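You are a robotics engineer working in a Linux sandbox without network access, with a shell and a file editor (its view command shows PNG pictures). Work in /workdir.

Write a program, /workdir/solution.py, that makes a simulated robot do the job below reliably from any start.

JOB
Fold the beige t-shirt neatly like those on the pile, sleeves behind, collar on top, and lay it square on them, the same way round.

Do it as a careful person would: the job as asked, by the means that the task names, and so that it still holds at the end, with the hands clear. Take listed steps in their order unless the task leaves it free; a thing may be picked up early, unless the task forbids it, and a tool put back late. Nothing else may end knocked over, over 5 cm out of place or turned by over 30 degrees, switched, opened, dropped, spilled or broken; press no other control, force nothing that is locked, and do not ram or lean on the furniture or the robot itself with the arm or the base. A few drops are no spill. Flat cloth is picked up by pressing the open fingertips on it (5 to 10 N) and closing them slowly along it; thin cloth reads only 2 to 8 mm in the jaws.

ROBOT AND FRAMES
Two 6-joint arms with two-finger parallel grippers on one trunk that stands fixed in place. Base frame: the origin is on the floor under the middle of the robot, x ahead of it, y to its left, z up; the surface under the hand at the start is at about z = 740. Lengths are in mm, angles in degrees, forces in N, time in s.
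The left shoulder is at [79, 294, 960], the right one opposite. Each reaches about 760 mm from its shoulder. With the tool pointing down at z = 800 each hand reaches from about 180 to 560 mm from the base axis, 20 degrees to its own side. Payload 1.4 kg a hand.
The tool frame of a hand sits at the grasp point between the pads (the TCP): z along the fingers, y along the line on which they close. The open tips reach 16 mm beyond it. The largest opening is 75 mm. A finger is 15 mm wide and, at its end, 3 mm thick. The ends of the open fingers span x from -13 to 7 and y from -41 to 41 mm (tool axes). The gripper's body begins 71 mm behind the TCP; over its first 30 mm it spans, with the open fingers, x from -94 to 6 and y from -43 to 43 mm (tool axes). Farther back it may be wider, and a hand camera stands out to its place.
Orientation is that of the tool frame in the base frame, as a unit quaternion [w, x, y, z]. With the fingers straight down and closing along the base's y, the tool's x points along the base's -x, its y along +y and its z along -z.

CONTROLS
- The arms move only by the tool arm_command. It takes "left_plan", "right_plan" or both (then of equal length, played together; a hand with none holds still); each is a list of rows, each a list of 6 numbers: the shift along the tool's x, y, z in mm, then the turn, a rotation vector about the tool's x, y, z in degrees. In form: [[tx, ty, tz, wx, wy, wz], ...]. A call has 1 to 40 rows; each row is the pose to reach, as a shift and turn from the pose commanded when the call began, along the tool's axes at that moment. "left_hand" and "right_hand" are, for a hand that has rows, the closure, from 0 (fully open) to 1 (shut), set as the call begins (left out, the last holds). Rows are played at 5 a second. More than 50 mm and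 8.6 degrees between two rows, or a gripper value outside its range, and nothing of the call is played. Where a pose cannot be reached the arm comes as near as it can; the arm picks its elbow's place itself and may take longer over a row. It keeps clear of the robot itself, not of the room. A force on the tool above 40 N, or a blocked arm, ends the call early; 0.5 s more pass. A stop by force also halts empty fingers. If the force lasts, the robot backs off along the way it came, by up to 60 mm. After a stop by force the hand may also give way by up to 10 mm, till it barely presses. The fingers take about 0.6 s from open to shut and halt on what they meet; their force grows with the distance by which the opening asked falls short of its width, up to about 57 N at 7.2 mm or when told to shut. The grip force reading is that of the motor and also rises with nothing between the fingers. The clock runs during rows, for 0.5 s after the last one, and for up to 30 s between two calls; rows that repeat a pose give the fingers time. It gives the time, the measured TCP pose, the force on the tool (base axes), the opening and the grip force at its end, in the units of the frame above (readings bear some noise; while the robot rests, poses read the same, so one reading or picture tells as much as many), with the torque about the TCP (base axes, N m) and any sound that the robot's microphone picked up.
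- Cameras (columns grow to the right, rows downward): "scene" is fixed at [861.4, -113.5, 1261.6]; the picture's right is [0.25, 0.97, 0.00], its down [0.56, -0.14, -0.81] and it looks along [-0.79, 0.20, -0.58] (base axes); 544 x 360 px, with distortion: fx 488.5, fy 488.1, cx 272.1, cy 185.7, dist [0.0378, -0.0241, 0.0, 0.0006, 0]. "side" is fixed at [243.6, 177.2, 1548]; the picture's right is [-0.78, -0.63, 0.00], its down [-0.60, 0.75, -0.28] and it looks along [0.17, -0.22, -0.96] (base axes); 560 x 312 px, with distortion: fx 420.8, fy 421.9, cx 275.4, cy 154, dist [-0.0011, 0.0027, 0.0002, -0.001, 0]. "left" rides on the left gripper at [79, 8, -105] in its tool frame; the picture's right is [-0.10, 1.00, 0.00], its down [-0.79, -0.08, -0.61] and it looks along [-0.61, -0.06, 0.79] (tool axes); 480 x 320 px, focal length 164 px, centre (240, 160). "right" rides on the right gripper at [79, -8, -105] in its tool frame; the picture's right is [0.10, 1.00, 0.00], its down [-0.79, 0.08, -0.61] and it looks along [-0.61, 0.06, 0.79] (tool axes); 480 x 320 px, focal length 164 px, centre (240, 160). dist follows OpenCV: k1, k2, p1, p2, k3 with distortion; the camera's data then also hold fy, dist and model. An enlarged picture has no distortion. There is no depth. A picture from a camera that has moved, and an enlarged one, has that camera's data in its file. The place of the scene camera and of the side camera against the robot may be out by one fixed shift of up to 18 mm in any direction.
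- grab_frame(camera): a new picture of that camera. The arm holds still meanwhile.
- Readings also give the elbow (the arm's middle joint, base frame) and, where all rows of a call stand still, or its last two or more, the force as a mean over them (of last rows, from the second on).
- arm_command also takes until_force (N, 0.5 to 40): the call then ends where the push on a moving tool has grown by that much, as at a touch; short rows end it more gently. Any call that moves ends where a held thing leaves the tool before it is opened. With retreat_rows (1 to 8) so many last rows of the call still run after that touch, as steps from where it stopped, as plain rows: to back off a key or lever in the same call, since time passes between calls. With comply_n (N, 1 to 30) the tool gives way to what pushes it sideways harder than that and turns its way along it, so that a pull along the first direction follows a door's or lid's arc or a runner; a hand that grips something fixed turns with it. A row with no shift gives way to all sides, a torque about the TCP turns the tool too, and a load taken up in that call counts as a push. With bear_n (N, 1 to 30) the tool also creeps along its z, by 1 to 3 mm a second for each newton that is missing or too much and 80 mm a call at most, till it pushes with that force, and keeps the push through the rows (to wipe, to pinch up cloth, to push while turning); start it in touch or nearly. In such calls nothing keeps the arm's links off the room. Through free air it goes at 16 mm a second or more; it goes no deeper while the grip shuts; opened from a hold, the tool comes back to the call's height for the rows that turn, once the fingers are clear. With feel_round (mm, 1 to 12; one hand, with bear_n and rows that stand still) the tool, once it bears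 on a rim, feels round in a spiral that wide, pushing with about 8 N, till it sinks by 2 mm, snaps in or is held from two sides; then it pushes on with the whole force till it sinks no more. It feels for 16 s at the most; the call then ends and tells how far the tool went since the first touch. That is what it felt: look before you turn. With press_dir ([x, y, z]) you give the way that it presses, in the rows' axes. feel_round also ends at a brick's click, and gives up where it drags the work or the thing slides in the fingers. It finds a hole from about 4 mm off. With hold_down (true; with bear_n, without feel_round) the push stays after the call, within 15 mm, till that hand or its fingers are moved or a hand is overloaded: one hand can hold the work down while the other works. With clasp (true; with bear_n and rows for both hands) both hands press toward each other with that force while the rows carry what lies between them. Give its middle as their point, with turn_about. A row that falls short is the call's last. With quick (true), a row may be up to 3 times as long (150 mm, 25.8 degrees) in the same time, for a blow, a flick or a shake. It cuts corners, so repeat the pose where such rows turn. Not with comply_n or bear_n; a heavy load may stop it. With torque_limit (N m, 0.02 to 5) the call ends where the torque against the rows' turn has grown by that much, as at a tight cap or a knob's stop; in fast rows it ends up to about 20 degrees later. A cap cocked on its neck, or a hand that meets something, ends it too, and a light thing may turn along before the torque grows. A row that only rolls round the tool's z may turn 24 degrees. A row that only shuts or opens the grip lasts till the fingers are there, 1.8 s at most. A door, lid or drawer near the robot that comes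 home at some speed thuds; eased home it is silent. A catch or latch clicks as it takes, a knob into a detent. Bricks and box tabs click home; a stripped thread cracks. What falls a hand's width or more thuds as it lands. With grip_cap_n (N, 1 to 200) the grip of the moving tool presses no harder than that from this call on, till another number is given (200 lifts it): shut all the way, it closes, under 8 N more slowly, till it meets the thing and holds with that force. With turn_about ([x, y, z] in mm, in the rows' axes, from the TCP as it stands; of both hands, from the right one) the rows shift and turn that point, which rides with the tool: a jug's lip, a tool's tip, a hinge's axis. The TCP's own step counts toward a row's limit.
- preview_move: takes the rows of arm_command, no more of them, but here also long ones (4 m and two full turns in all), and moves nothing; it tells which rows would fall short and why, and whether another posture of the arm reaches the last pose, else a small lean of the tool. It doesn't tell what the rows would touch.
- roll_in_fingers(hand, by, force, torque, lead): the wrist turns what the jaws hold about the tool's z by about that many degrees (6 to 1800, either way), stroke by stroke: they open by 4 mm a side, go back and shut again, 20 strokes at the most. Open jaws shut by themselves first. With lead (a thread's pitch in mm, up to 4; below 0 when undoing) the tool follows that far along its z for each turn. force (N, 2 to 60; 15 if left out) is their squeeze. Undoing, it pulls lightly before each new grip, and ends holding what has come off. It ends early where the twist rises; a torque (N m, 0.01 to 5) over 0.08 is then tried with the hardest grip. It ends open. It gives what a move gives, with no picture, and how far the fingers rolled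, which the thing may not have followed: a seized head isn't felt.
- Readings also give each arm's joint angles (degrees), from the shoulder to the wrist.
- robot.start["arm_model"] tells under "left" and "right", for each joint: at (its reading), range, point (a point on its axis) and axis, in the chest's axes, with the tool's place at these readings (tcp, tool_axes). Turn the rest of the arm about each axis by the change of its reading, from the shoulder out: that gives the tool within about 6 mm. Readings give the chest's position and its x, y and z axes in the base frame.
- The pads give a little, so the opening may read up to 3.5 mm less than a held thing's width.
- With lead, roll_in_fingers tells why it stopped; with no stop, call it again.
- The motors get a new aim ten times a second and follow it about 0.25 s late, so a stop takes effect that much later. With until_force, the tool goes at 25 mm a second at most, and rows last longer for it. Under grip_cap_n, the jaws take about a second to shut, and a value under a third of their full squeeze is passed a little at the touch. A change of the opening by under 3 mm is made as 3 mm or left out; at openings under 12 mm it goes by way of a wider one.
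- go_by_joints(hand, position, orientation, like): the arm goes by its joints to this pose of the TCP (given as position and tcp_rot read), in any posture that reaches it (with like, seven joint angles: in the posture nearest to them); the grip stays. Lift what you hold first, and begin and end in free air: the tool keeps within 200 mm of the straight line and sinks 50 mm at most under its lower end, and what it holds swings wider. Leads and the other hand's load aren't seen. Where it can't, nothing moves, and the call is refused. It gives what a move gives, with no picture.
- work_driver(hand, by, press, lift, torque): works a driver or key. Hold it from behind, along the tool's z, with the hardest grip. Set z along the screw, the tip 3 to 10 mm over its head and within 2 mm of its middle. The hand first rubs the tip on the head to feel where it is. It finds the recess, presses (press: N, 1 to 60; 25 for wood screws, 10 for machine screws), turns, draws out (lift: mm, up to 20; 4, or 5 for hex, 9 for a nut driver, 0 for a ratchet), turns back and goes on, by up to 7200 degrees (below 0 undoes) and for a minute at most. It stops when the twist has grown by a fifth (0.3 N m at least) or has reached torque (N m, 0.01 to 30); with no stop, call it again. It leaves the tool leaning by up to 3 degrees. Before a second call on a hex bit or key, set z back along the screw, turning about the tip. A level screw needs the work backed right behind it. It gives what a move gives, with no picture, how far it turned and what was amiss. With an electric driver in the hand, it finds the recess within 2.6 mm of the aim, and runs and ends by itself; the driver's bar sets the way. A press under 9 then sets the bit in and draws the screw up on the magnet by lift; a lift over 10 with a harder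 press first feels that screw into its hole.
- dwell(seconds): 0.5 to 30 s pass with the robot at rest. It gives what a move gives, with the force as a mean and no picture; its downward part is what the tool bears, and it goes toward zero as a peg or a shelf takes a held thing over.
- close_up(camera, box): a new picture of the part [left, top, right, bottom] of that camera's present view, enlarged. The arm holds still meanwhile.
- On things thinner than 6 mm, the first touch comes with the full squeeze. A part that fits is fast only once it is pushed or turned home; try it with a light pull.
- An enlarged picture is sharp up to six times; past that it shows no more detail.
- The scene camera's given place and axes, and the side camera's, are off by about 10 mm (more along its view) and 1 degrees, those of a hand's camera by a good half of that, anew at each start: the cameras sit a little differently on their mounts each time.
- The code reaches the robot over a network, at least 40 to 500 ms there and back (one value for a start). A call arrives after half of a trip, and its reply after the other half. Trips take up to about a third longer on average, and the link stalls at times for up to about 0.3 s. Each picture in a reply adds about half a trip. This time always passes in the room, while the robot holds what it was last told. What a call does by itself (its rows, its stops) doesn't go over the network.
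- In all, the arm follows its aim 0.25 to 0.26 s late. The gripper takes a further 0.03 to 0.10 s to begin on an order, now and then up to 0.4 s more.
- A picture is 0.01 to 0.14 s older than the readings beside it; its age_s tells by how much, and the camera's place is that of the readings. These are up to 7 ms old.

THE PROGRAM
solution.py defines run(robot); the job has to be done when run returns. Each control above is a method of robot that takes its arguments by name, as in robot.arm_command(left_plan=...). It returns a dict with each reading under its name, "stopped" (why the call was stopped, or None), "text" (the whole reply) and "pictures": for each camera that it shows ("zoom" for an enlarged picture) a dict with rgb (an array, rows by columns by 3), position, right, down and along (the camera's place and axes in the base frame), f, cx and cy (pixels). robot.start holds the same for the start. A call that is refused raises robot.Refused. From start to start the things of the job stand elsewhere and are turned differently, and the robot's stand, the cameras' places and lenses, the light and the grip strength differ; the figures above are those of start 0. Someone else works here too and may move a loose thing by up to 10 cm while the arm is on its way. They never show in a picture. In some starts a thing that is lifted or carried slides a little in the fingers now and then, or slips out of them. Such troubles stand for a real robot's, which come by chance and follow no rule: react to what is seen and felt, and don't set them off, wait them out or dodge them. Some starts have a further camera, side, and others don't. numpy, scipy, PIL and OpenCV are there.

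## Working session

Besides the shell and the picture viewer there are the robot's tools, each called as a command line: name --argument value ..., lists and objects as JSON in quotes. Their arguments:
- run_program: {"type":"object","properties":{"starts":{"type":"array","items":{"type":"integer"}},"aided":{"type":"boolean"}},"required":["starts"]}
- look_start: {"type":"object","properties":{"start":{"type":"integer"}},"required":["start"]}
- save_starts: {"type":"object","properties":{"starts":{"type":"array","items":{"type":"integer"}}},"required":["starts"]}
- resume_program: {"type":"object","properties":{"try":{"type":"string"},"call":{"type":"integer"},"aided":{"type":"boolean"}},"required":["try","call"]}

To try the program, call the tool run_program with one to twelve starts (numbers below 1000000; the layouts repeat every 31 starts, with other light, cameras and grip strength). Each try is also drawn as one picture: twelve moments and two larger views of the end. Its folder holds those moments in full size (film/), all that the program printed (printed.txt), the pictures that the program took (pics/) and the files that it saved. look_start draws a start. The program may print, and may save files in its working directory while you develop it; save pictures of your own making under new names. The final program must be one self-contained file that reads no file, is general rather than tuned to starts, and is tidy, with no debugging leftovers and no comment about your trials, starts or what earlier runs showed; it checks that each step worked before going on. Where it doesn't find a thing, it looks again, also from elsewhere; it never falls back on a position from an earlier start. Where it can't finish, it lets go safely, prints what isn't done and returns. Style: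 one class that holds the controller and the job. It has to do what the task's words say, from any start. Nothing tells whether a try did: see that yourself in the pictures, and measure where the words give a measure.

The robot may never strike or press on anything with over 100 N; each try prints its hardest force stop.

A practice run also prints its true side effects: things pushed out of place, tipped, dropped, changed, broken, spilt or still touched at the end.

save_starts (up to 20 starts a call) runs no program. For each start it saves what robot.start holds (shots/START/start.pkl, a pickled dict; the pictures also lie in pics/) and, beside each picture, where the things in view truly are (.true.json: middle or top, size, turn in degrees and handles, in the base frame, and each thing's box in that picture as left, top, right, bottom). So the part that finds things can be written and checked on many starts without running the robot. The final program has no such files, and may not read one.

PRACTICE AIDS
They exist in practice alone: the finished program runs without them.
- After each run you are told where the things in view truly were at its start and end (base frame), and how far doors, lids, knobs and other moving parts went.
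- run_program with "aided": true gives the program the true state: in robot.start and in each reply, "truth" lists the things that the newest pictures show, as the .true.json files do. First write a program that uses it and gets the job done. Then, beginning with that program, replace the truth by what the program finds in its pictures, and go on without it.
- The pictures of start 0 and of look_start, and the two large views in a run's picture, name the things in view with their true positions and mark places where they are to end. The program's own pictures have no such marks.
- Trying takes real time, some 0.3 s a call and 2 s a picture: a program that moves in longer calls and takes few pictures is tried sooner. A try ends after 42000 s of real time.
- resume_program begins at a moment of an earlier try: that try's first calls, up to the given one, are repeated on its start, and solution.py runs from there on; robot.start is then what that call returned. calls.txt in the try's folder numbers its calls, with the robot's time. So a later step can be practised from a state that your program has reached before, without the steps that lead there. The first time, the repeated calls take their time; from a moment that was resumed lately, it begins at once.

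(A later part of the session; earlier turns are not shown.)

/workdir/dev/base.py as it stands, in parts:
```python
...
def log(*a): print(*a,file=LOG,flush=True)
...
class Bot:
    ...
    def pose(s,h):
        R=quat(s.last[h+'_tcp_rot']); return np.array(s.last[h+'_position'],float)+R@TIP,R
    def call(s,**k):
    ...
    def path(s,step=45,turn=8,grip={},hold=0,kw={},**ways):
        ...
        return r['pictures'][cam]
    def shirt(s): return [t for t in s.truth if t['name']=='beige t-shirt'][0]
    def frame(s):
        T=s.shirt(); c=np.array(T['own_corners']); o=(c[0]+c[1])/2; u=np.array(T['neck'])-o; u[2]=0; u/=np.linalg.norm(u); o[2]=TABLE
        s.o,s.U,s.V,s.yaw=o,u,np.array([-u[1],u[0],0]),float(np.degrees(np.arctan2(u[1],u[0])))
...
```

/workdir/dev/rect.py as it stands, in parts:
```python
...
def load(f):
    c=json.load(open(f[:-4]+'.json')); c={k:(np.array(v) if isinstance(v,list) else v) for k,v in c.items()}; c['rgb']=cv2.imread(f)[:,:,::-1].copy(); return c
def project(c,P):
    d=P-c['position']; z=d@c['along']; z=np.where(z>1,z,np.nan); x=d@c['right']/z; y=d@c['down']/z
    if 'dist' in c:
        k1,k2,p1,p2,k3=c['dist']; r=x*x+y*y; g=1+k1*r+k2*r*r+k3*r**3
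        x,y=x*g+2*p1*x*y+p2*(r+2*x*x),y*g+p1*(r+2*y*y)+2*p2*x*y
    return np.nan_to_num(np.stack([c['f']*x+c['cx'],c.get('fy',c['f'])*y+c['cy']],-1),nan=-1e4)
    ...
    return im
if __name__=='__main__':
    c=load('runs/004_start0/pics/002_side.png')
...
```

View /workdir/dev/a.png

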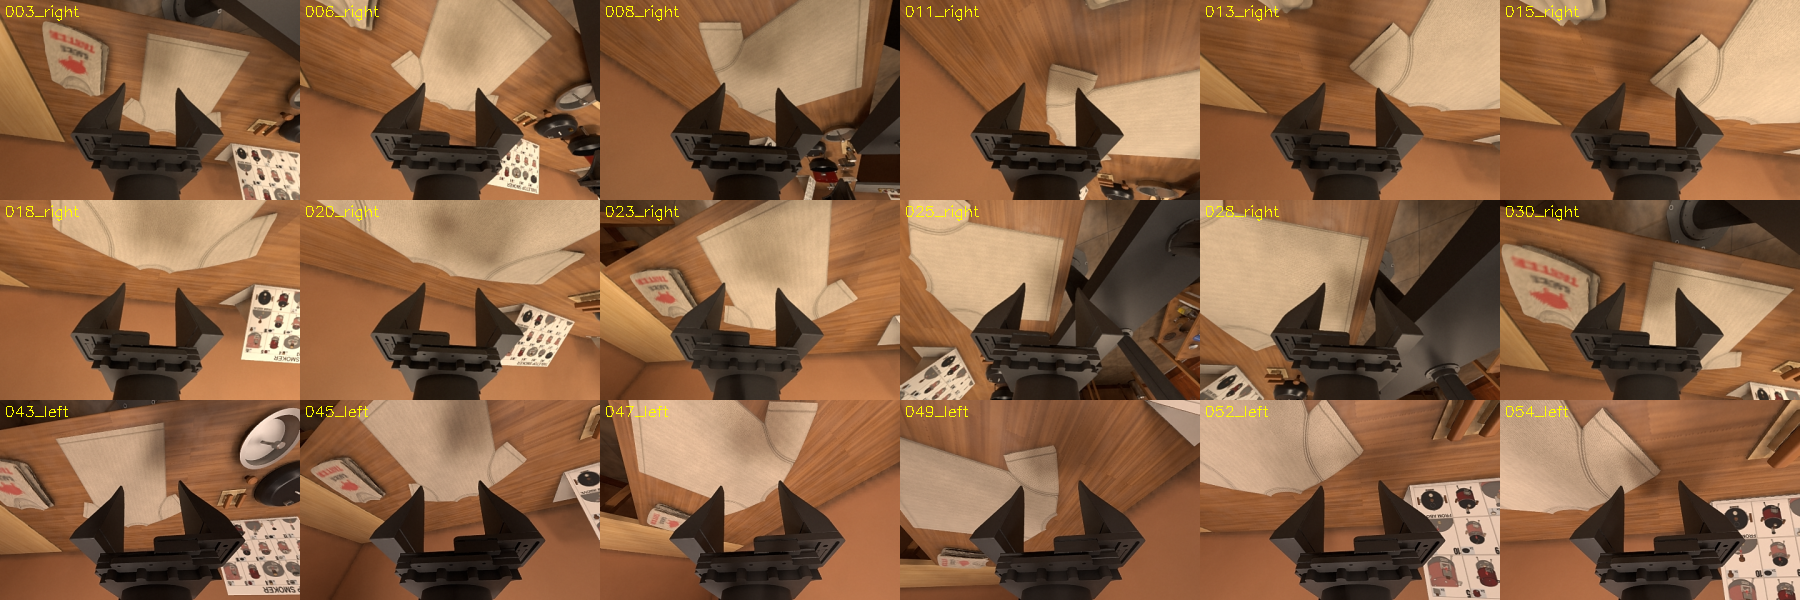

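```bash
cd /workdir; cat > dev/pnp.py <<'E'
import sys,pickle,json,glob; sys.path.insert(0,'/workdir/dev')
import numpy as np,cv2
from scipy.optimize import least_squares
from scipy.spatial.transform import Rotation as Rot
from scipy.spatial import cKDTree
from rect import project
np.set_printoptions(precision=1,suppress=True,linewidth=200)
HALF=np.array([(0,0),(0,166.3),(262,166),(245,204),(336,259),(406,142),(436,67),(447,53),(438,33),(434,0)],float)
def outline(H=HALF,step=2):
    poly=np.vstack([H,H[-2:0:-1]*[1,-1]]); pts=[];nr=[]
    for a,b in zip(poly,np.roll(poly,-1,0)):
        n=max(1,int(np.linalg.norm(b-a)/step)); t=(b-a)/np.linalg.norm(b-a)
        pts.append(a+(b-a)*((np.arange(n)+.5)/n)[:,None]); nr.append(np.tile([-t[1],t[0]],(n,1)))
    return np.vstack(pts),np.vstack(nr)
def classes(rgb):
    f=cv2.GaussianBlur(rgb.astype(np.float32),(0,0),0.8)+2
    s=np.log(f[...,0]/f[...,2]); g=f[...,1]
    return s,g
def rays(c,px):
    d=np.c_[(px[:,0]-c['cx'])/c['f'],(px[:,1]-c['cy'])/c['f'],np.ones(len(px))]
    return d@np.array([c['right'],c['down'],c['along']])
def frame(s):
    for g in glob.glob(f'/workdir/shots/{s%31}/pics/*.true.json'):
        for t in json.load(open(g))['things']:
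            if t['name']=='beige t-shirt': c=np.array(t['own_corners']); a=np.radians(15.3); return (c[0]+c[1])[:2]/2,np.array([[np.cos(a),np.sin(a)],[-np.sin(a),np.cos(a)]])
def edges(c,o,M):
    s,g=classes(c['rgb']); h,w=s.shape
    yy,xx=np.mgrid[0:h,0:w]; d=rays(c,np.c_[xx.ravel()+.5,yy.ravel()+.5]); t=(742-c['position'][2])/np.minimum(d[:,2],-1e-3)
    uv=((c['position'][:2]+d[:,:2]*t[:,None])-o)@M.T; uv=uv.reshape(h,w,2)
    core=(uv[...,0]>60)&(uv[...,0]<380)&(np.abs(uv[...,1])<120)
    gc=np.percentile(g[core],80); sc=np.median(s[core&(g>0.8*gc)])
    ring=(uv[...,0]>0)&(uv[...,0]<520)&(np.abs(uv[...,1])<340)&(s>sc+0.3)&(g>0.25*gc); sw=np.median(s[ring])
    f=c['rgb'].astype(np.float32); k=np.exp((sc+sw)/2)
    cloth=(s<(sc+sw)/2)&(g>0.45*gc); wood=(s>(sc+sw)/2)&(g>0.2*gc)
    n,lab=cv2.connectedComponents(cv2.morphologyEx(cloth.astype(np.uint8),cv2.MORPH_OPEN,np.ones((3,3),np.uint8)))
    near=(uv[...,0]>20)&(uv[...,0]<400)&(np.abs(uv[...,1])<220)
    keep=[i for i in range(1,n) if (near&(lab==i)).sum()>0.3*(lab==i).sum()]
    cloth=np.isin(lab,keep)
    P=[]
    for dy,dx in((0,1),(1,0),(0,-1),(-1,0)):
        nb=np.roll(cloth,(-dy,-dx),(0,1)); wd=np.roll(wood,(-2*dy,-2*dx),(0,1))&np.roll(wood,(-4*dy,-4*dx),(0,1))
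        m=cloth&~nb&wd; m[:4]=m[-4:]=0; m[:,:4]=0; m[:,-4:]=0
        y,x=np.nonzero(m); P.append(np.c_[x+.5+dx*.5,y+.5+dy*.5])
    return np.vstack(P),(sc,sw,gc)
OP,ON=outline(); TREE=cKDTree(OP)
def fit(c,o,M,tip):
    px,info=edges(c,o,M); d0=rays(c,px)
    def res(x,prior=True):
        R=Rot.from_rotvec(np.radians(x[3:])).as_matrix(); p=tip+x[:3]+R@(c['position']-tip); d=d0@R.T
        t=(742-p[2])/np.minimum(d[:,2],-1e-3); uv=(p[:2]+d[:,:2]*t[:,None]-o)@M.T
        D,i=TREE.query(uv); e=((uv-OP[i])*ON[i]).sum(1); e=np.where(D>4,np.sign(e)*D,e)
        e=e/(t*np.linalg.norm(d,axis=1))*c['f']*np.sqrt(-d[:,2]/np.linalg.norm(d,axis=1))
        return np.r_[e,x[:3]/30,x[3:]/8]
    x=np.zeros(6)
    for sc in(8,3,1): x=least_squares(res,x,loss='cauchy',f_scale=sc).x
    e=res(x)[:-6]; return x,np.median(np.abs(e)),len(e),info
if __name__=='__main__':
  out={}
  for s in map(int,sys.argv[1:]):
    st,D=pickle.load(open(f'/workdir/runs/008_start{s}/cal.pkl','rb')); o,M=frame(s); print('start',s)
    for d in D:
        h=d['h']; q=d['read'][h+'_tcp_rot']; R=Rot.from_quat(q[1:]+q[:1]).as_matrix(); tip=np.array(d['read'][h+'_position'])+R[:,2]*16
        x,e,n,info=fit(d['pic'],o,M,tip); d['x']=x; d['e']=e; d['n']=n
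        print(h[0],'tip',tip.round(),'dtip',x[:3],'rot',x[3:],'tool',R.T@x[3:],'e %.2f n %d'%(e,n),np.array(d['read'][h+'_joint angles'])[[0,1,3,4,5,6]].round())
    pickle.dump((st,D),open(f'/workdir/dev/cal{s}.pkl','wb'))
E
python3 dev/pnp.py 9; python3 dev/pnp.py 4 12 16 > /dev/null
```

```text
start 9
r tip [ 324. -143.  982.] dtip [ 10.7 -15.8   5.8] rot [-4.1  3.1  3.2] tool [ 3.1  4.1 -3.2] e 0.21 n 680 [28. 16. 82. 81. 89. 13.]
r tip [395. -59. 994.] dtip [  6.4 -19.5   1. ] rot [-5.5  2.5  2.2] tool [ 2.6  5.2 -2.7] e 0.22 n 749 [36. 33. 54. 82. 90.  1.]
r tip [505. -91. 946.] dtip [ -3.7 -20.   -3.9] rot [-5.6  3.7  1.3] tool [-1.4  6.5 -1.5] e 0.26 n 809 [ 26.  48.  40.  77.  84. -38.]
r tip [ 616. -184.  864.] dtip [-17.3 -18.8  -5.2] rot [-4.7  4.7 -0.1] tool [-3.4  5.6 -1. ] e 0.31 n 660 [ 16.  60.  39.  61.  90. -60.]
r tip [ 611. -185.  847.] dtip [-20.5 -17.7  -5.9] rot [-4.9  4.7  0. ] tool [ 3.1  5.9 -1.5] e 0.39 n 558 [12. 60. 43. 54. 90. -4.]
r tip [ 617. -186.  806.] dtip [-14.5 -22.8  -7.2] rot [-4.2  8.1  0.4] tool [ 1.5  8.9 -1.2] e 0.61 n 566 [12. 67. 38. 54. 89. -4.]
r tip [525.  41. 927.] dtip [-12.4 -19.1 -12.3] rot [-8.   1.  -1.1] tool [ 7.   3.1 -2.7] e 0.41 n 663 [37. 52. 41. 55. 97. 20.]
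r tip [548.  81. 853.] dtip [ -8.2 -17.2  -8.4] rot [-8.3  0.2 -2.4] tool [ 6.6  4.9 -2.6] e 0.43 n 720 [39. 54. 58. 26. 93.  3.]
r tip [335. -14. 934.] dtip [ 10.7 -14.7   5. ] rot [-6.2  2.4  3.7] tool [ 6.6  0.9 -3.7] e 0.18 n 795 [41. 34. 67. 79. 90. 55.]
r tip [ 295. -111.  958.] dtip [12.7 -7.8  9.8] rot [-6.4  1.   3.3] tool [-2.6  6.  -3.2] e 0.30 n 794 [ 46.  12.  93.  76.  90. -59.]
r tip [ 278. -113.  846.] dtip [ 10.5 -11.9   6.5] rot [-6.7 -0.7  3.3] tool [-1.1  6.6 -3.4] e 0.18 n 729 [ 48.  13. 118.  48.  90. -57.]
r tip [ 292. -184.  840.] dtip [ 7.7 -9.8 15.8] rot [-5.7  3.7  3.6] tool [ 4.5  5.1 -3.6] e 0.19 n 706 [ 25.  14. 118.  48.  90.   9.]
r tip [ 433. -194.  982.] dtip [ 4.1 -4.1  3. ] rot [-4.1  3.1  3.4] tool [-2.8  4.1 -3.6] e 0.31 n 505 [ 22.  27.  67.  82.  90. -64.]
r tip [ 434. -194.  984.] dtip [ 13.5 -11.9   3. ] rot [-3.   4.7  3.6] tool [-3.8  2.8 -4.7] e 0.34 n 397 [ 27.  28.  67.  83. 102. -58.]
r tip [317.  26. 943.] dtip [ 15.7 -22.9   6.8] rot [-6.   1.5  3.2] tool [ 5.2  3.1 -3.4] e 0.20 n 704 [49. 40. 56. 82. 90. 33.]
r tip [ 360. -110. 1015.] dtip [  7.4 -15.1   3.5] rot [-5.4  2.8  3. ] tool [ 3.2  4.8 -3.5] e 0.17 n 765 [32. 22. 66. 84. 91.  7.]
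l tip [259.  88. 982.] dtip [ 3.9  4.  -0.3] rot [ 1.1  1.4 -3. ] tool [-1.4  1.1  3. ] e 0.25 n 666 [40.  8. 91. 79. 90. 55.]
l tip [362.  57. 990.] dtip [-2.   6.9 -3.5] rot [ 1.1  1.3 -3.1] tool [-0.7  1.6  3.1] e 0.20 n 736 [36. 28. 64. 81. 90. 31.]
l tip [441. 139. 950.] dtip [-5.   2.4 -4.6] rot [ 1.8  1.5 -2.7] tool [-0.1  2.2  2.8] e 0.28 n 828 [ 23.  32.  66.  72.  88. -11.]
l tip [489. 273. 864.] dtip [-5.8 -3.8 -0.2] rot [ 1.1  1.6 -2.7] tool [0.4 1.9 2.6] e 0.25 n 876 [  7.  46.  63.  71.  89. -38.]
l tip [490. 273. 859.] dtip [-10.1 -11.5  -5.4] rot [ 1.6 -0.5 -2.1] tool [-1.5 -0.9  2.1] e 0.44 n 676 [ 2. 49. 58. 72. 90. 16.]
l tip [490. 276. 796.] dtip [-4.2 -2.8 -5.2] rot [ 0.1  3.5 -1.9] tool [-0.4  3.3  2.1] e 0.55 n 614 [ 4. 35. 98. 29. 96. 18.]
l tip [525.  37. 923.] dtip [ -9.9 -11.4  -9.2] rot [ 4.6  0.3 -1.2] tool [-3.6 -0.8  3. ] e 0.39 n 647 [ 31.  51.  41.  67. 104.  44.]
l tip [564.  10. 834.] dtip [-6.3 -5.6 -8.6] rot [5.2 1.4 0.1] tool [-4.   1.7  3.1] e 0.36 n 746 [ 34.  51.  67.  27. 108.  24.]
l tip [337. -17. 937.] dtip [ 4.9  2.3 -2.8] rot [ 1.5  1.3 -2.8] tool [-2.  -0.2  2.8] e 0.21 n 743 [43. 34. 66. 80. 90. 88.]
l tip [253.  44. 957.] dtip [5.8 3.5 1.3] rot [ 3.6  0.9 -2.5] tool [-0.1  3.7  2.5] e 0.30 n 751 [ 56.  21.  82.  78.  90. -18.]
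l tip [236.  37. 845.] dtip [8.  6.3 7.1] rot [ 4.1  1.1 -2.9] tool [-0.   4.3  2.9] e 0.23 n 662 [ 58.  23. 104.  52.  90. -16.]
l tip [214. 106. 840.] dtip [1.3 2.4 3.9] rot [ 1.9  1.7 -3.2] tool [-2.3  1.1  3.2] e 0.21 n 663 [ 43.   7. 126.  47.  90.  58.]
l tip [327. 189. 980.] dtip [ 2.2  2.3 -1.9] rot [ 1.7  1.9 -3. ] tool [0.5 2.4 3. ] e 0.31 n 561 [ 27.  12.  88.  80.  90. -28.]
l tip [327. 190. 981.] dtip [ 2.6  4.3 -2.3] rot [ 1.3  1.9 -2.7] tool [0.5 2.  2.9] e 0.30 n 489 [ 30.  14.  86.  83.  96. -24.]
l tip [345. -67. 945.] dtip [ 1.9  8.3 -1.4] rot [ 1.4  1.1 -2.8] tool [-1.5  1.   2.8] e 0.23 n 705 [47. 46. 45. 83. 90. 62.]
l tip [ 309.   76. 1021.] dtip [-1.3  5.7 -3.5] rot [ 1.4  1.2 -3.1] tool [-1.2  1.3  3.1] e 0.20 n 742 [37. 15. 74. 83. 90. 43.]
```

```bash
cd /workdir && ls && ls dev && cat dev/base.py && cat dev/sig.py | head -40
```

```text
dev
pics
runs
shots
solution.py
start0
a.png
b.png
base.py
cal12.pkl
cal16.pkl
cal4.pkl
cal9.pkl
e1.py
e2.py
e3.py
e4.py
e5.py
kin.py
mont.py
ov.py
pnp.py
rect.py
sheet.py
sig.py
t.py
tops.py
import time, pickle
import numpy as np, cv2
from scipy.spatial.transform import Rotation as Rot
np.set_printoptions(precision=1,suppress=True,linewidth=200)
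LOG=open('log.txt','w')
def log(*a): print(*a,file=LOG,flush=True)
Z=np.array([0,0,1.]); TIP=np.array([0,0,16.]); TABLE=740
def rv(a,deg): return cv2.Rodrigues(np.array(a,float)*np.radians(deg))[0]
def logm(R): return Rot.from_matrix(R).as_rotvec()
def tool(yaw,tilt=0,lean=0):
    return rv(Z,yaw)@rv([1,0,0],lean)@rv([0,-1,0],tilt)@np.diag([-1.,1,-1])
def slerp(A,B,s): return cv2.Rodrigues(logm(B@A.T)*s)[0]@A
def quat(q): return Rot.from_quat([q[1],q[2],q[3],q[0]]).as_matrix()
def flat(p): return np.array([p[0],p[1],TABLE],float)
def joints(h,tip,R):
    W=tip-R@np.array([44,0,182.])-np.array([60,300 if h=='left' else -300,960])
    r=np.array([W[0],W[1],0]); r/=np.linalg.norm(r); n=np.cross(Z,r)
    z=R[:,2]; pitch=np.arctan2(-z[2],z@r); d=np.cos(pitch)*r-np.sin(pitch)*Z
    J=W-74*d-20*r; D=np.linalg.norm(J); c=np.clip((D*D+252.2**2-264**2)/(2*D*252.2),-1,1)
    fore=np.arctan2(-J[2],J@r)+np.arccos(c)+np.radians(13.8)
    up=np.cross(d,n); roll=np.arctan2(R[:,0]@np.cross(z,up),-R[:,0]@up)
    return D,np.degrees(pitch-fore),np.degrees(np.arcsin(z@n)),np.degrees(roll),r
def ok(h,tip,R):
    D,w,y,roll,r=joints(h,tip,R); return 130<D<506 and abs(w)<84 and abs(roll)<114
def fit(h,tip,R):
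    if ok(h,tip,R): return R
    r=joints(h,tip,R)[4]; ax=np.cross(r,Z)
    for t in np.arange(1.5,80,1.5):
        for sg in (1,-1):
            Q=rv(ax,sg*t)@R
            if ok(h,tip,Q): return Q
    log('NO FIT',h,tip,joints(h,tip,R)); return R
class Bot:
    def __init__(s,robot):
        s.r=robot; s.last=robot.start; s.t0=time.time(); s.n=0
        s.truth=robot.start.get('truth')
        s.cmd={h:s.pose(h) for h in('left','right')}
    def pose(s,h):
        R=quat(s.last[h+'_tcp_rot']); return np.array(s.last[h+'_position'],float)+R@TIP,R
    def call(s,**k):
        r=s.r.arm_command(**k); s.last=r; s.n+=1
        ex=[l for l in r['text'].split('\n') if not l.startswith(('left_','right_','chest','t:','left joints allow','right joints allow'))]
        if ex: log('   ..',s.n,r['stopped'],ex)
        return r
    def show(s,tag,hs=('left','right')):
        for h in hs:
            p,R=s.pose(h); c,C=s.cmd[h]
            log(f"{tag:6s} #{s.n} t={s.last['t']:.0f} {h[0]} p={p} dp={p-c} Fz={s.last[h+'_ft_force'][2]} w={s.last[h+'_grip_width']}")
    def rows(s,h,poses):
        p0,R0=s.cmd[h]
        return [[float(v) for v in np.r_[R0.T@(p-R@TIP-p0+R0@TIP),np.degrees(logm(R0.T@R))]] for p,R in poses]
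    def split(s,ways,step,turn):
        seq={h:[] for h in ways}; cur={h:s.cmd[h] for h in ways}
        for i in range(len(next(iter(ways.values())))):
            n=1; nxt={}
            for h in ways:
                p,R=ways[h][i]; p=cur[h][0] if p is None else np.array(p,float); R=cur[h][1] if R is None else fit(h,p,R); nxt[h]=(p,R)
                n=max(n,int(np.ceil(np.linalg.norm(p-cur[h][0])/step-1e-6)),int(np.ceil(np.degrees(np.linalg.norm(logm(R@cur[h][1].T)))/turn-1e-6)))
            for h in ways:
                for k in range(1,n+1): seq[h].append((cur[h][0]+(nxt[h][0]-cur[h][0])*k/n,slerp(cur[h][1],nxt[h][1],k/n)))
            cur=nxt
        return seq
    def path(s,step=45,turn=8,grip={},hold=0,kw={},**ways):
        seq=s.split(s.split(ways,step,turn),47,8.5)
        for h in ways: seq[h]+=[seq[h][-1]]*hold
        N=len(next(iter(seq.values())))
        for a in range(0,N,40):
            k=dict(kw)
            for h in ways:
                k[h+'_plan']=s.rows(h,seq[h][a:a+40])
                if h in grip: k[h+'_hand']=grip[h]
            r=s.call(**k)
            for h in ways: s.cmd[h]=seq[h][a:a+40][-1]
            if r['stopped'] or any(np.linalg.norm(s.cmd[h][0]-s.pose(h)[0])>50 for h in ways):
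                log('RESYNC',s.n); s.show('resync',ways)
                for h in ways: s.cmd[h]=s.pose(h)
                break
        return r
    def go(s,step=45,turn=8,grip={},hold=0,kw={},**t):
        return s.path(step,turn,grip,hold,kw,**{h:[v] for h,v in t.items()})
    def pic(s,*cams):
        for cam in cams:
            r=s.r.grab_frame(camera=cam); s.n+=1
            if 'truth' in r: s.truth=r['truth']
        return r['pictures'][cam]
    def shirt(s): return [t for t in s.truth if t['name']=='beige t-shirt'][0]
    def frame(s):
        T=s.shirt(); c=np.array(T['own_corners']); o=(c[0]+c[1])/2; u=np.array(T['neck'])-o; u[2]=0; u/=np.linalg.norm(u); o[2]=TABLE
        s.o,s.U,s.V,s.yaw=o,u,np.array([-u[1],u[0],0]),float(np.degrees(np.arctan2(u[1],u[0])))
    def P(s,u,v,z=0): return s.o+u*s.U+v*s.V+z*Z
    def uv(s,p): p=np.array(p); return np.array([(p-s.o)@s.U,(p-s.o)@s.V,p[2]-TABLE])
    def tell(s,tag):
        T=s.shirt(); f=lambda p:s.uv(p).round().astype(int).tolist()
        log('TRUTH',tag,'hemR,hemL,cuffL,cuffR',[f(p) for p in T['own_corners']],'neck',f(T['neck']),'top',T['top_z']-TABLE)
    def reach(s,h,p,yaw,lean=0,least=0):
        for t in range(least,52,2):
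            if ok(h,p-15*Z,tool(yaw,t,lean)) and ok(h,p+25*Z,tool(yaw,t,lean)): return tool(yaw,t,lean)
        log('no reach',h,p,yaw,lean); return fit(h,p,tool(yaw,45,lean))
PARK={'right':([300,-380,930],tool(0)),'left':([300,380,930],tool(0))}
def pinch(b,pts,op=36,press=16,pics=False,slide={},above=35):
    hs=list(pts)
    b.go(**{h:(p+above*Z,R) for h,(p,R) in pts.items()},grip={h:1-op/75 for h in hs})
    cor={h:np.r_[(b.pose(h)[0]-b.cmd[h][0])[:2],0] for h in hs}
    b.go(**{h:(p-cor[h]-press*Z,R) for h,(p,R) in pts.items()},step=17); b.show('press',hs)
    if pics: b.pic(*hs)
    b.go(**{h:(b.cmd[h][0]+slide.get(h,0*Z),None) for h in hs},grip={h:1.0 for h in hs},hold=2); b.show('shut',hs)
    if pics: b.pic(*hs)
def arc(p,e,R0,R1,height,n=8,zend=12):
    w=[]
    for k in np.linspace(0,1,n+1)[1:]:
        a=k*np.pi; s=(1-np.cos(a))/2
        w.append((p+(e-p)*s+Z*(height*np.sin(a)+zend*k),slerp(R0,R1,s)))
    return w
def view(b,tag): b.pic('side'); b.tell(tag)
def leave(b,hs,op=30,park=True):
    b.go(**{h:(None,None) for h in hs},grip={h:1-op/75 for h in hs},hold=1)
    w={}
    for h in hs:
        e,R=b.cmd[h]; w[h]=[(e+15*Z-30*R[:,2],R),(e+60*Z-60*R[:,2],R)]+[PARK[h]]*park
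    b.path(**w)
def fold1(b,h,p,e,yaw0=0,yaw1=0,op=36,lean_end=0,hf=0.7,zend=15,pics=False):
    R0=b.reach(h,p,b.yaw+yaw0); R1=b.reach(h,e+zend*Z,b.yaw+yaw1,lean_end)
    pinch(b,{h:(p,R0)},op,pics=pics)
    b.path(**{h:arc(p,e,R0,R1,hf*np.linalg.norm(e-p)/2,zend=zend)},step=30); b.show('end',[h])
    leave(b,[h]); view(b,'done')
def sides(b,du=18,vend=58):
    for h,s in (('right',-1),('left',1)):
        n=b.uv(b.shirt()['neck']); cuff=flat(b.shirt()['own_corners'][3 if s<0 else 2])
        p=cuff-14*b.U-s*6*b.V
        fold1(b,h,p,b.P(b.uv(p)[0]+du,n[1]+s*10-s*vend),yaw1=-s*20)
def half(b,mode,H=230,back=0):
    T=b.shirt(); hr,hl=[b.uv(p) for p in T['own_corners'][:2]]; n=b.uv(T['neck']); c=n[1]; P=b.P
    if mode==1:
        pts={'right':(P(hr[0]+12,c-68),tool(b.yaw+90,20)),'left':(P(hl[0]+12,c+68),tool(b.yaw-90,20))}; op=46; vs={'right':-68,'left':68}; inset=12
    elif mode==2:
        pts={'right':(P(hr[0]+20,c-88),tool(b.yaw,0)),'left':(P(hl[0]+20,c+88),tool(b.yaw,0))}; op=50; vs={'right':-80,'left':80}; inset=20
    else:
        pts={'right':(P(hr[0]+12,c),tool(b.yaw+90,0))}; op=46; vs={'right':0}; inset=12
    hs=list(pts)
    pinch(b,pts,op,pics=True)
    b.path(**{h:[(P(25,c+vs[h],50),pts[h][1]),(P(10,c+vs[h],H*.6),pts[h][1]),(P(back,c+vs[h],H),pts[h][1])] for h in hs},step=25); b.show('up',hs)
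    b.pic(*hs); view(b,'up'); n=b.uv(b.shirt()['neck']); c=n[1]
    ue=n[0]-8-inset; uf=n[0]-217
    b.path(**{h:[(P(uf+10,c+vs[h],195),pts[h][1]),(P(uf+120,c+vs[h],125),pts[h][1]),(P(ue-25,c+vs[h],55),pts[h][1]),(P(ue,c+vs[h],24),pts[h][1])] for h in hs},step=25); b.show('laid',hs)
    b.pic(*hs); view(b,'laid')
    leave(b,hs); view(b,'half')
def flip(b,k,lean,depth=45,op=64,lean2=50):
    T=b.shirt(); hr,hl=[b.uv(p) for p in T['own_corners'][:2]]; n=b.uv(T['neck']); P=b.P; h='right'
    uf=(n[0]+(hr[0]+hl[0])/2-434)/2+5; c=n[1]; log('fold at',uf)
    R=tool(b.yaw+90,0,-lean); cs=np.cos(np.radians(lean)); sn=np.sin(np.radians(lean))
    p=P(uf+depth-op/2*cs,c,op/2*sn*0.6)
    pinch(b,{h:(p,R)},op,pics=True,above=50,press=20)
    px,py,pyaw=PILE[k]; A=rv(Z,pyaw)[:,0]; N=np.array([px,py,782.])-A*114
    top=flat(p)+60*b.U+255*Z
    b.path(right=[(flat(p)+50*Z+10*b.U,R),(flat(p)+150*Z+40*b.U,R),(top,R)],step=25); b.show('hang',[h]); b.pic('right','scene'); view(b,'hang')
    q=N+A*150+240*Z
    mid=(top+q)/2; mid[2]=1020; mid[:2]=np.array([60,-300])+(mid[:2]-[60,-300])/np.linalg.norm(mid[:2]-[60,-300])*400
    y0=b.yaw+90; y1=pyaw-90
    w=[(top+(mid-top)*min(1,s*3),tool(y0+(y1-y0)*s,0,0)) for s in np.linspace(0,1,9)[1:]]
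    b.path(right=w,step=25); b.show('spun',[h]); b.pic('right','scene'); view(b,'spun')
    R=tool(y1,0,lean2)
    b.path(right=[(N+A*250+240*Z,R)],step=25); b.pic('right','scene'); view(b,'over')
    b.path(right=[(N+A*235+190*Z,R),(N+A*150+100*Z,R),(N+A*70+40*Z,R),(N+A*22+22*Z,R)],step=22); b.show('put',[h]); b.pic('right','scene'); view(b,'put')
    b.go(right=(None,None),grip={h:0.55},hold=1)
    e=b.cmd[h][0]
    b.path(right=[(e-50*A+5*Z,R),(e-70*A+60*Z,R),(N-20*A+200*Z,tool(pyaw))],step=30); b.go(right=(None,None),grip={h:0.},hold=1); b.pic('right','scene'); 
    b.go(right=([250,-250,960],tool(0))); view(b,'final')
SIG= {(342.9, 195.5, 953.2): 0, (301.0, 252.4, 1006.8): 1, (353.0, 177.9, 952.9): 2, (344.6, 254.4, 988.1): 3, (316.4, 116.3, 953.1): 4, (267.3, 53.7, 953.3): 5, (297.7, 260.2, 991.2): 6, (255.0, 99.2, 1010.5): 7, (310.9, 118.5, 953.4): 8, (344.8, 196.3, 952.8): 9, (294.0, 156.9, 1023.6): 10, (296.8, 152.3, 1007.6): 11, (349.7, 183.6, 953.8): 12, (266.2, 74.0, 1012.4): 13, (344.2, 200.4, 978.6): 14, (293.7, 165.6, 1017.5): 15, (285.8, 177.0, 997.2): 16, (321.2, 229.1, 1019.6): 17, (326.3, 68.8, 954.2): 18, (342.4, 197.6, 974.9): 19, (338.5, 205.6, 952.3): 20, (353.9, 184.1, 952.5): 21, (257.8, 91.4, 995.2): 22, (270.8, 53.2, 952.9): 23, (358.6, 168.8, 953.5): 24, (324.3, 226.8, 997.0): 25, (312.2, 123.3, 953.6): 26, (355.9, 174.3, 953.4): 27, (300.3, 150.4, 1022.5): 28, (335.2, 214.1, 952.4): 29, (267.3, 50.2, 953.1): 30}
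def which(robot): return SIG.get(tuple(robot.start['left_position']))
PILE= {0: [522.0, -326.0, 10.0], 1: [508.0, -275.0, 9.0], 2: [543.0, -331.0, -6.0], 3: [482.0, -295.0, 9.0], 5: [478.0, -476.0, 17.0], 6: [487.0, -283.0, 2.0], 7: [482.0, -474.0, 11.0], 8: [471.0, -392.0, 9.0], 9: [471.0, -390.0, 4.0], 10: [463.0, -370.0, 7.0], 11: [499.0, -330.0, 19.0], 12: [506.0, -359.0, 19.0], 13: [498.0, -443.0, 24.0], 14: [467.0, -370.0, 16.0], 15: [519.0, -383.0, 28.0], 16: [551.0, -345.0, 5.0], 17: [489.0, -321.0, 26.0], 18: [487.0, -465.0, 5.0], 19: [546.0, -358.0, 18.0], 20: [496.0, -330.0, 8.0], 21: [481.0, -375.0, 3.0], 22: [473.0, -506.0, -2.0], 23: [551.0, -476.0, -10.0], 24: [509.0, -355.0, 9.0], 25: [551.0, -290.0, 20.0], 26: [473.0, -386.0, 11.0], 27: [576.0, -368.0, 3.0], 28: [524.0, -404.0, 7.0], 29: [502.0, -347.0, 18.0], 30: [502.0, -456.0, 29.0], 4: [515, -498, -4]}
```

```bash
cd /workdir && cat dev/pnp.py && cat dev/e5.py && cat dev/kin.py && cat dev/rect.py && cat dev/tops.py dev/mont.py
```

```text
import sys,pickle,json,glob; sys.path.insert(0,'/workdir/dev')
import numpy as np,cv2
from scipy.optimize import least_squares
from scipy.spatial.transform import Rotation as Rot
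from scipy.spatial import cKDTree
from rect import project
np.set_printoptions(precision=1,suppress=True,linewidth=200)
HALF=np.array([(0,0),(0,166.3),(262,166),(245,204),(336,259),(406,142),(436,67),(447,53),(438,33),(434,0)],float)
def outline(H=HALF,step=2):
    poly=np.vstack([H,H[-2:0:-1]*[1,-1]]); pts=[];nr=[]
    for a,b in zip(poly,np.roll(poly,-1,0)):
        n=max(1,int(np.linalg.norm(b-a)/step)); t=(b-a)/np.linalg.norm(b-a)
        pts.append(a+(b-a)*((np.arange(n)+.5)/n)[:,None]); nr.append(np.tile([-t[1],t[0]],(n,1)))
    return np.vstack(pts),np.vstack(nr)
def classes(rgb):
    f=cv2.GaussianBlur(rgb.astype(np.float32),(0,0),0.8)+2
    s=np.log(f[...,0]/f[...,2]); g=f[...,1]
    return s,g
def rays(c,px):
    d=np.c_[(px[:,0]-c['cx'])/c['f'],(px[:,1]-c['cy'])/c['f'],np.ones(len(px))]
    return d@np.array([c['right'],c['down'],c['along']])
def frame(s):
    for g in glob.glob(f'/workdir/shots/{s%31}/pics/*.true.json'):
        for t in json.load(open(g))['things']:
            if t['name']=='beige t-shirt': c=np.array(t['own_corners']); a=np.radians(15.3); return (c[0]+c[1])[:2]/2,np.array([[np.cos(a),np.sin(a)],[-np.sin(a),np.cos(a)]])
def edges(c,o,M):
    s,g=classes(c['rgb']); h,w=s.shape
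    yy,xx=np.mgrid[0:h,0:w]; d=rays(c,np.c_[xx.ravel()+.5,yy.ravel()+.5]); t=(742-c['position'][2])/np.minimum(d[:,2],-1e-3)
    uv=((c['position'][:2]+d[:,:2]*t[:,None])-o)@M.T; uv=uv.reshape(h,w,2)
    core=(uv[...,0]>60)&(uv[...,0]<380)&(np.abs(uv[...,1])<120)
    gc=np.percentile(g[core],80); sc=np.median(s[core&(g>0.8*gc)])
    ring=(uv[...,0]>0)&(uv[...,0]<520)&(np.abs(uv[...,1])<340)&(s>sc+0.3)&(g>0.25*gc); sw=np.median(s[ring])
    f=c['rgb'].astype(np.float32); k=np.exp((sc+sw)/2)
    cloth=(s<(sc+sw)/2)&(g>0.45*gc); wood=(s>(sc+sw)/2)&(g>0.2*gc)
    n,lab=cv2.connectedComponents(cv2.morphologyEx(cloth.astype(np.uint8),cv2.MORPH_OPEN,np.ones((3,3),np.uint8)))
    near=(uv[...,0]>20)&(uv[...,0]<400)&(np.abs(uv[...,1])<220)
    keep=[i for i in range(1,n) if (near&(lab==i)).sum()>0.3*(lab==i).sum()]
    cloth=np.isin(lab,keep)
    P=[]
    for dy,dx in((0,1),(1,0),(0,-1),(-1,0)):
        nb=np.roll(cloth,(-dy,-dx),(0,1)); wd=np.roll(wood,(-2*dy,-2*dx),(0,1))&np.roll(wood,(-4*dy,-4*dx),(0,1))
        m=cloth&~nb&wd; m[:4]=m[-4:]=0; m[:,:4]=0; m[:,-4:]=0
        y,x=np.nonzero(m); P.append(np.c_[x+.5+dx*.5,y+.5+dy*.5])
    return np.vstack(P),(sc,sw,gc)
OP,ON=outline(); TREE=cKDTree(OP)
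def fit(c,o,M,tip):
    px,info=edges(c,o,M); d0=rays(c,px)
    def res(x,prior=True):
        R=Rot.from_rotvec(np.radians(x[3:])).as_matrix(); p=tip+x[:3]+R@(c['position']-tip); d=d0@R.T
        t=(742-p[2])/np.minimum(d[:,2],-1e-3); uv=(p[:2]+d[:,:2]*t[:,None]-o)@M.T
        D,i=TREE.query(uv); e=((uv-OP[i])*ON[i]).sum(1); e=np.where(D>4,np.sign(e)*D,e)
        e=e/(t*np.linalg.norm(d,axis=1))*c['f']*np.sqrt(-d[:,2]/np.linalg.norm(d,axis=1))
        return np.r_[e,x[:3]/30,x[3:]/8]
    x=np.zeros(6)
    for sc in(8,3,1): x=least_squares(res,x,loss='cauchy',f_scale=sc).x
    e=res(x)[:-6]; return x,np.median(np.abs(e)),len(e),info
if __name__=='__main__':
  out={}
  for s in map(int,sys.argv[1:]):
    st,D=pickle.load(open(f'/workdir/runs/008_start{s}/cal.pkl','rb')); o,M=frame(s); print('start',s)
    for d in D:
        h=d['h']; q=d['read'][h+'_tcp_rot']; R=Rot.from_quat(q[1:]+q[:1]).as_matrix(); tip=np.array(d['read'][h+'_position'])+R[:,2]*16
        x,e,n,info=fit(d['pic'],o,M,tip); d['x']=x; d['e']=e; d['n']=n
        print(h[0],'tip',tip.round(),'dtip',x[:3],'rot',x[3:],'tool',R.T@x[3:],'e %.2f n %d'%(e,n),np.array(d['read'][h+'_joint angles'])[[0,1,3,4,5,6]].round())
    pickle.dump((st,D),open(f'/workdir/dev/cal{s}.pkl','wb'))
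def run(robot):
    b=Bot(robot); b.frame(); P=b.P; D=[]
    b.go(left=([250,480,950],tool(30)),right=([250,-480,950],tool(-30)))
    def snap(h):
        pic=b.pic(h); D.append(dict(h=h,pic=pic,read={k:v for k,v in b.last.items() if k not in('pictures','truth')},cmd=b.cmd[h]))
    for h,s in (('right',-1),('left',1)):
        for u,v,z,yaw,tilt in [(60,120,240,0,0),(150,60,250,-20,0),(250,120,200,-50,10),(330,240,120,-60,0),(330,240,120,0,0),(330,240,60,0,20),(300,0,180,0,20),(330,-40,100,-20,40),
                        (100,0,200,30,0),(40,80,220,-90,0),(20,80,100,-90,0),(20,150,100,0,0),(150,200,240,-70,0),(150,200,240,-70,-15),(100,-50,200,0,0),(100,100,280,-10,0)]:
            b.go(**{h:(P(u,s*v,z),tool(b.yaw+s*yaw,tilt))}); snap(h)
        b.go(**{h:([250,s*480,950],tool(s*30))})
    pickle.dump((robot.start,D),open('cal.pkl','wb'))
import pickle, numpy as np
from scipy.spatial.transform import Rotation as Rot
d=pickle.load(open('/workdir/shots/0/start.pkl','rb'))
class Arm:
    def __init__(s,m,chest):
        k=[0,1,3,4,5,6]
        s.at=np.array(m['at'])[k]; s.rng=np.array(m['range'])[k]
        s.pt=np.array(m['point'])[k]+chest; s.ax=np.array(m['axis'])[k]; s.ax/=np.linalg.norm(s.ax,axis=1)[:,None]
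        s.tcp=np.array(m['tcp'])+chest; s.R=Rot.from_matrix(np.array(m['tool_axes']).T).as_matrix()
    def fk(s,q,full=False):
        R=np.eye(3); t=np.zeros(3); P=[];A=[]
        for i in range(6):
            p=R@s.pt[i]+t; a=R@s.ax[i]; P.append(p);A.append(a)
            Q=Rot.from_rotvec(a*np.radians(q[i]-s.at[i])).as_matrix()
            R=Q@R; t=Q@(t-p)+p
        if full: return R@s.tcp+t,R@s.R,np.array(P),np.array(A)
        return R@s.tcp+t,R@s.R
    def ik(s,p,R,q=None):
        q=s.at.copy() if q is None else q.copy()
        for it in range(60):
            x,M,P,A=s.fk(q,True)
            e=np.r_[p-x,200*Rot.from_matrix(R@M.T).as_rotvec()]
            if np.abs(e).max()<0.2: break
            J=np.vstack([np.cross(A,x-P).T,200*A.T])
            dq=np.degrees(J.T@np.linalg.solve(J@J.T+100*np.eye(6),e))
            dq*=min(1,20/np.abs(dq).max())
            q=np.clip(q+dq,s.rng[:,0],s.rng[:,1])
        return q,np.linalg.norm(e)
arms={h:Arm(d['arm_model'][h],np.array(d['chest position'])) for h in('left','right')}
def tool(yaw,tilt=0,az=0):
    R=Rot.from_euler('z',yaw,degrees=True).as_matrix()@np.diag([-1.,1,-1])
    a=np.radians(az)
    return Rot.from_rotvec(np.array([np.sin(a),-np.cos(a),0])*np.radians(tilt)).as_matrix()@R
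if __name__=='__main__':
    a=arms['right']
    for q in ([0,0,90,0,90,0],[0,0,90,88,90,0],[0,90,2,0,90,0]):
        x,M,P,A=a.fk(np.array(q,float),True); print(q,x.round(),'\n',P.round(),'\n',M.round(2))
    for z in (756,800,900,1000,1100,1200):
      for tilt in (-20,0,15,30,45,60,75,90):
        ok=[]
        for r in range(60,820,10):
            q,e=a.ik(np.array([60+r,-300,z]),tool(0,tilt,0),np.array([0,20,90,45,90,0.]))
            if e<1: ok.append(r)
        print(z,tilt,(min(ok),max(ok)) if ok else None)
import sys,cv2,json,numpy as np
def load(f):
    c=json.load(open(f[:-4]+'.json')); c={k:(np.array(v) if isinstance(v,list) else v) for k,v in c.items()}; c['rgb']=cv2.imread(f)[:,:,::-1].copy(); return c
def project(c,P):
    d=P-c['position']; z=d@c['along']; z=np.where(z>1,z,np.nan); x=d@c['right']/z; y=d@c['down']/z
    if 'dist' in c:
        k1,k2,p1,p2,k3=c['dist']; r=x*x+y*y; g=1+k1*r+k2*r*r+k3*r**3
        x,y=x*g+2*p1*x*y+p2*(r+2*x*x),y*g+p1*(r+2*y*y)+2*p2*x*y
    return np.nan_to_num(np.stack([c['f']*x+c['cx'],c.get('fy',c['f'])*y+c['cy']],-1),nan=-1e4)
def top(c,o,yaw,ur,vr,z=743,s=1.0,grid=50):
    a=np.radians(yaw); U=np.array([np.cos(a),np.sin(a),0]); V=np.array([-U[1],U[0],0])
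    u=np.arange(ur[1],ur[0],-1/s); v=np.arange(vr[1],vr[0],-1/s)
    P=np.array([o[0],o[1],z])+u[:,None,None]*U+v[None,:,None]*V
    m=project(c,P).astype(np.float32)-0.5
    im=cv2.remap(c['rgb'],m[...,0],m[...,1],cv2.INTER_CUBIC)[:,:,::-1].copy()
    if grid:
        for uu in range(-1000,1000,grid):
            y=int((ur[1]-uu)*s); cv2.putText(im,str(uu),(0,y),0,0.35,(0,255,255),1)
            x=int((vr[1]-uu)*s); cv2.putText(im,str(uu),(x-10,10),0,0.35,(0,255,255),1)
            for vv in range(-1000,1000,grid): cv2.circle(im,(int((vr[1]-vv)*s),y),1,(255,0,0),-1)
    return im
if __name__=='__main__':
    c=load('runs/004_start0/pics/002_side.png')
    cv2.imwrite('dev/a.png',top(c,(271,-7.5),15.3,(-60,520),(-520,330),s=1.5))
import sys; sys.path.insert(0,'/workdir/dev')
from rect import *
import os,re,glob
def origin(f):
    s=int(re.search(r'start(\d+)',f).group(1))%31
    for g in glob.glob(f'/workdir/shots/{s}/pics/*.true.json'):
        for t in json.load(open(g))['things']:
            if t['name']=='beige t-shirt': c=np.array(t['own_corners']); return (c[0]+c[1])/2
if __name__=='__main__':
    out,cols,sc=sys.argv[1],int(sys.argv[2]),float(sys.argv[3]); box=[int(x) for x in sys.argv[4].split(',')]
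    ims=[]
    for f in sys.argv[5:]:
        im=top(load(f),origin(f),15.3,box[:2],box[2:],z=748,s=sc); cv2.putText(im,f.split('/')[-3][4:]+' '+os.path.basename(f)[:-4],(25,im.shape[0]-6),0,0.5,(0,255,255),1); ims.append(im)
    while len(ims)%cols: ims.append(ims[0]*0)
    cv2.imwrite(out,np.vstack([np.hstack(ims[i:i+cols]) for i in range(0,len(ims),cols)]))
import sys,cv2,numpy as np,glob,os
# usage: mont.py out cols width files...
out,cols,w=sys.argv[1],int(sys.argv[2]),int(sys.argv[3]); h=w*2//3
ims=[]
for f in sys.argv[4:]:
    im=cv2.imread(f); s=min(w/im.shape[1],h/im.shape[0]); im=cv2.resize(im,None,fx=s,fy=s,interpolation=cv2.INTER_AREA if s<1 else cv2.INTER_CUBIC)
    c=np.zeros((h,w,3),np.uint8); c[:min(h,im.shape[0]),:min(w,im.shape[1])]=im[:h,:w]
    cv2.putText(c,os.path.basename(f)[:-4],(4,16),0,0.5,(0,255,255),1); ims.append(c)
while len(ims)%cols: ims.append(np.zeros((h,w,3),np.uint8))
cv2.imwrite(out,np.vstack([np.hstack(ims[i:i+cols]) for i in range(0,len(ims),cols)]))
```

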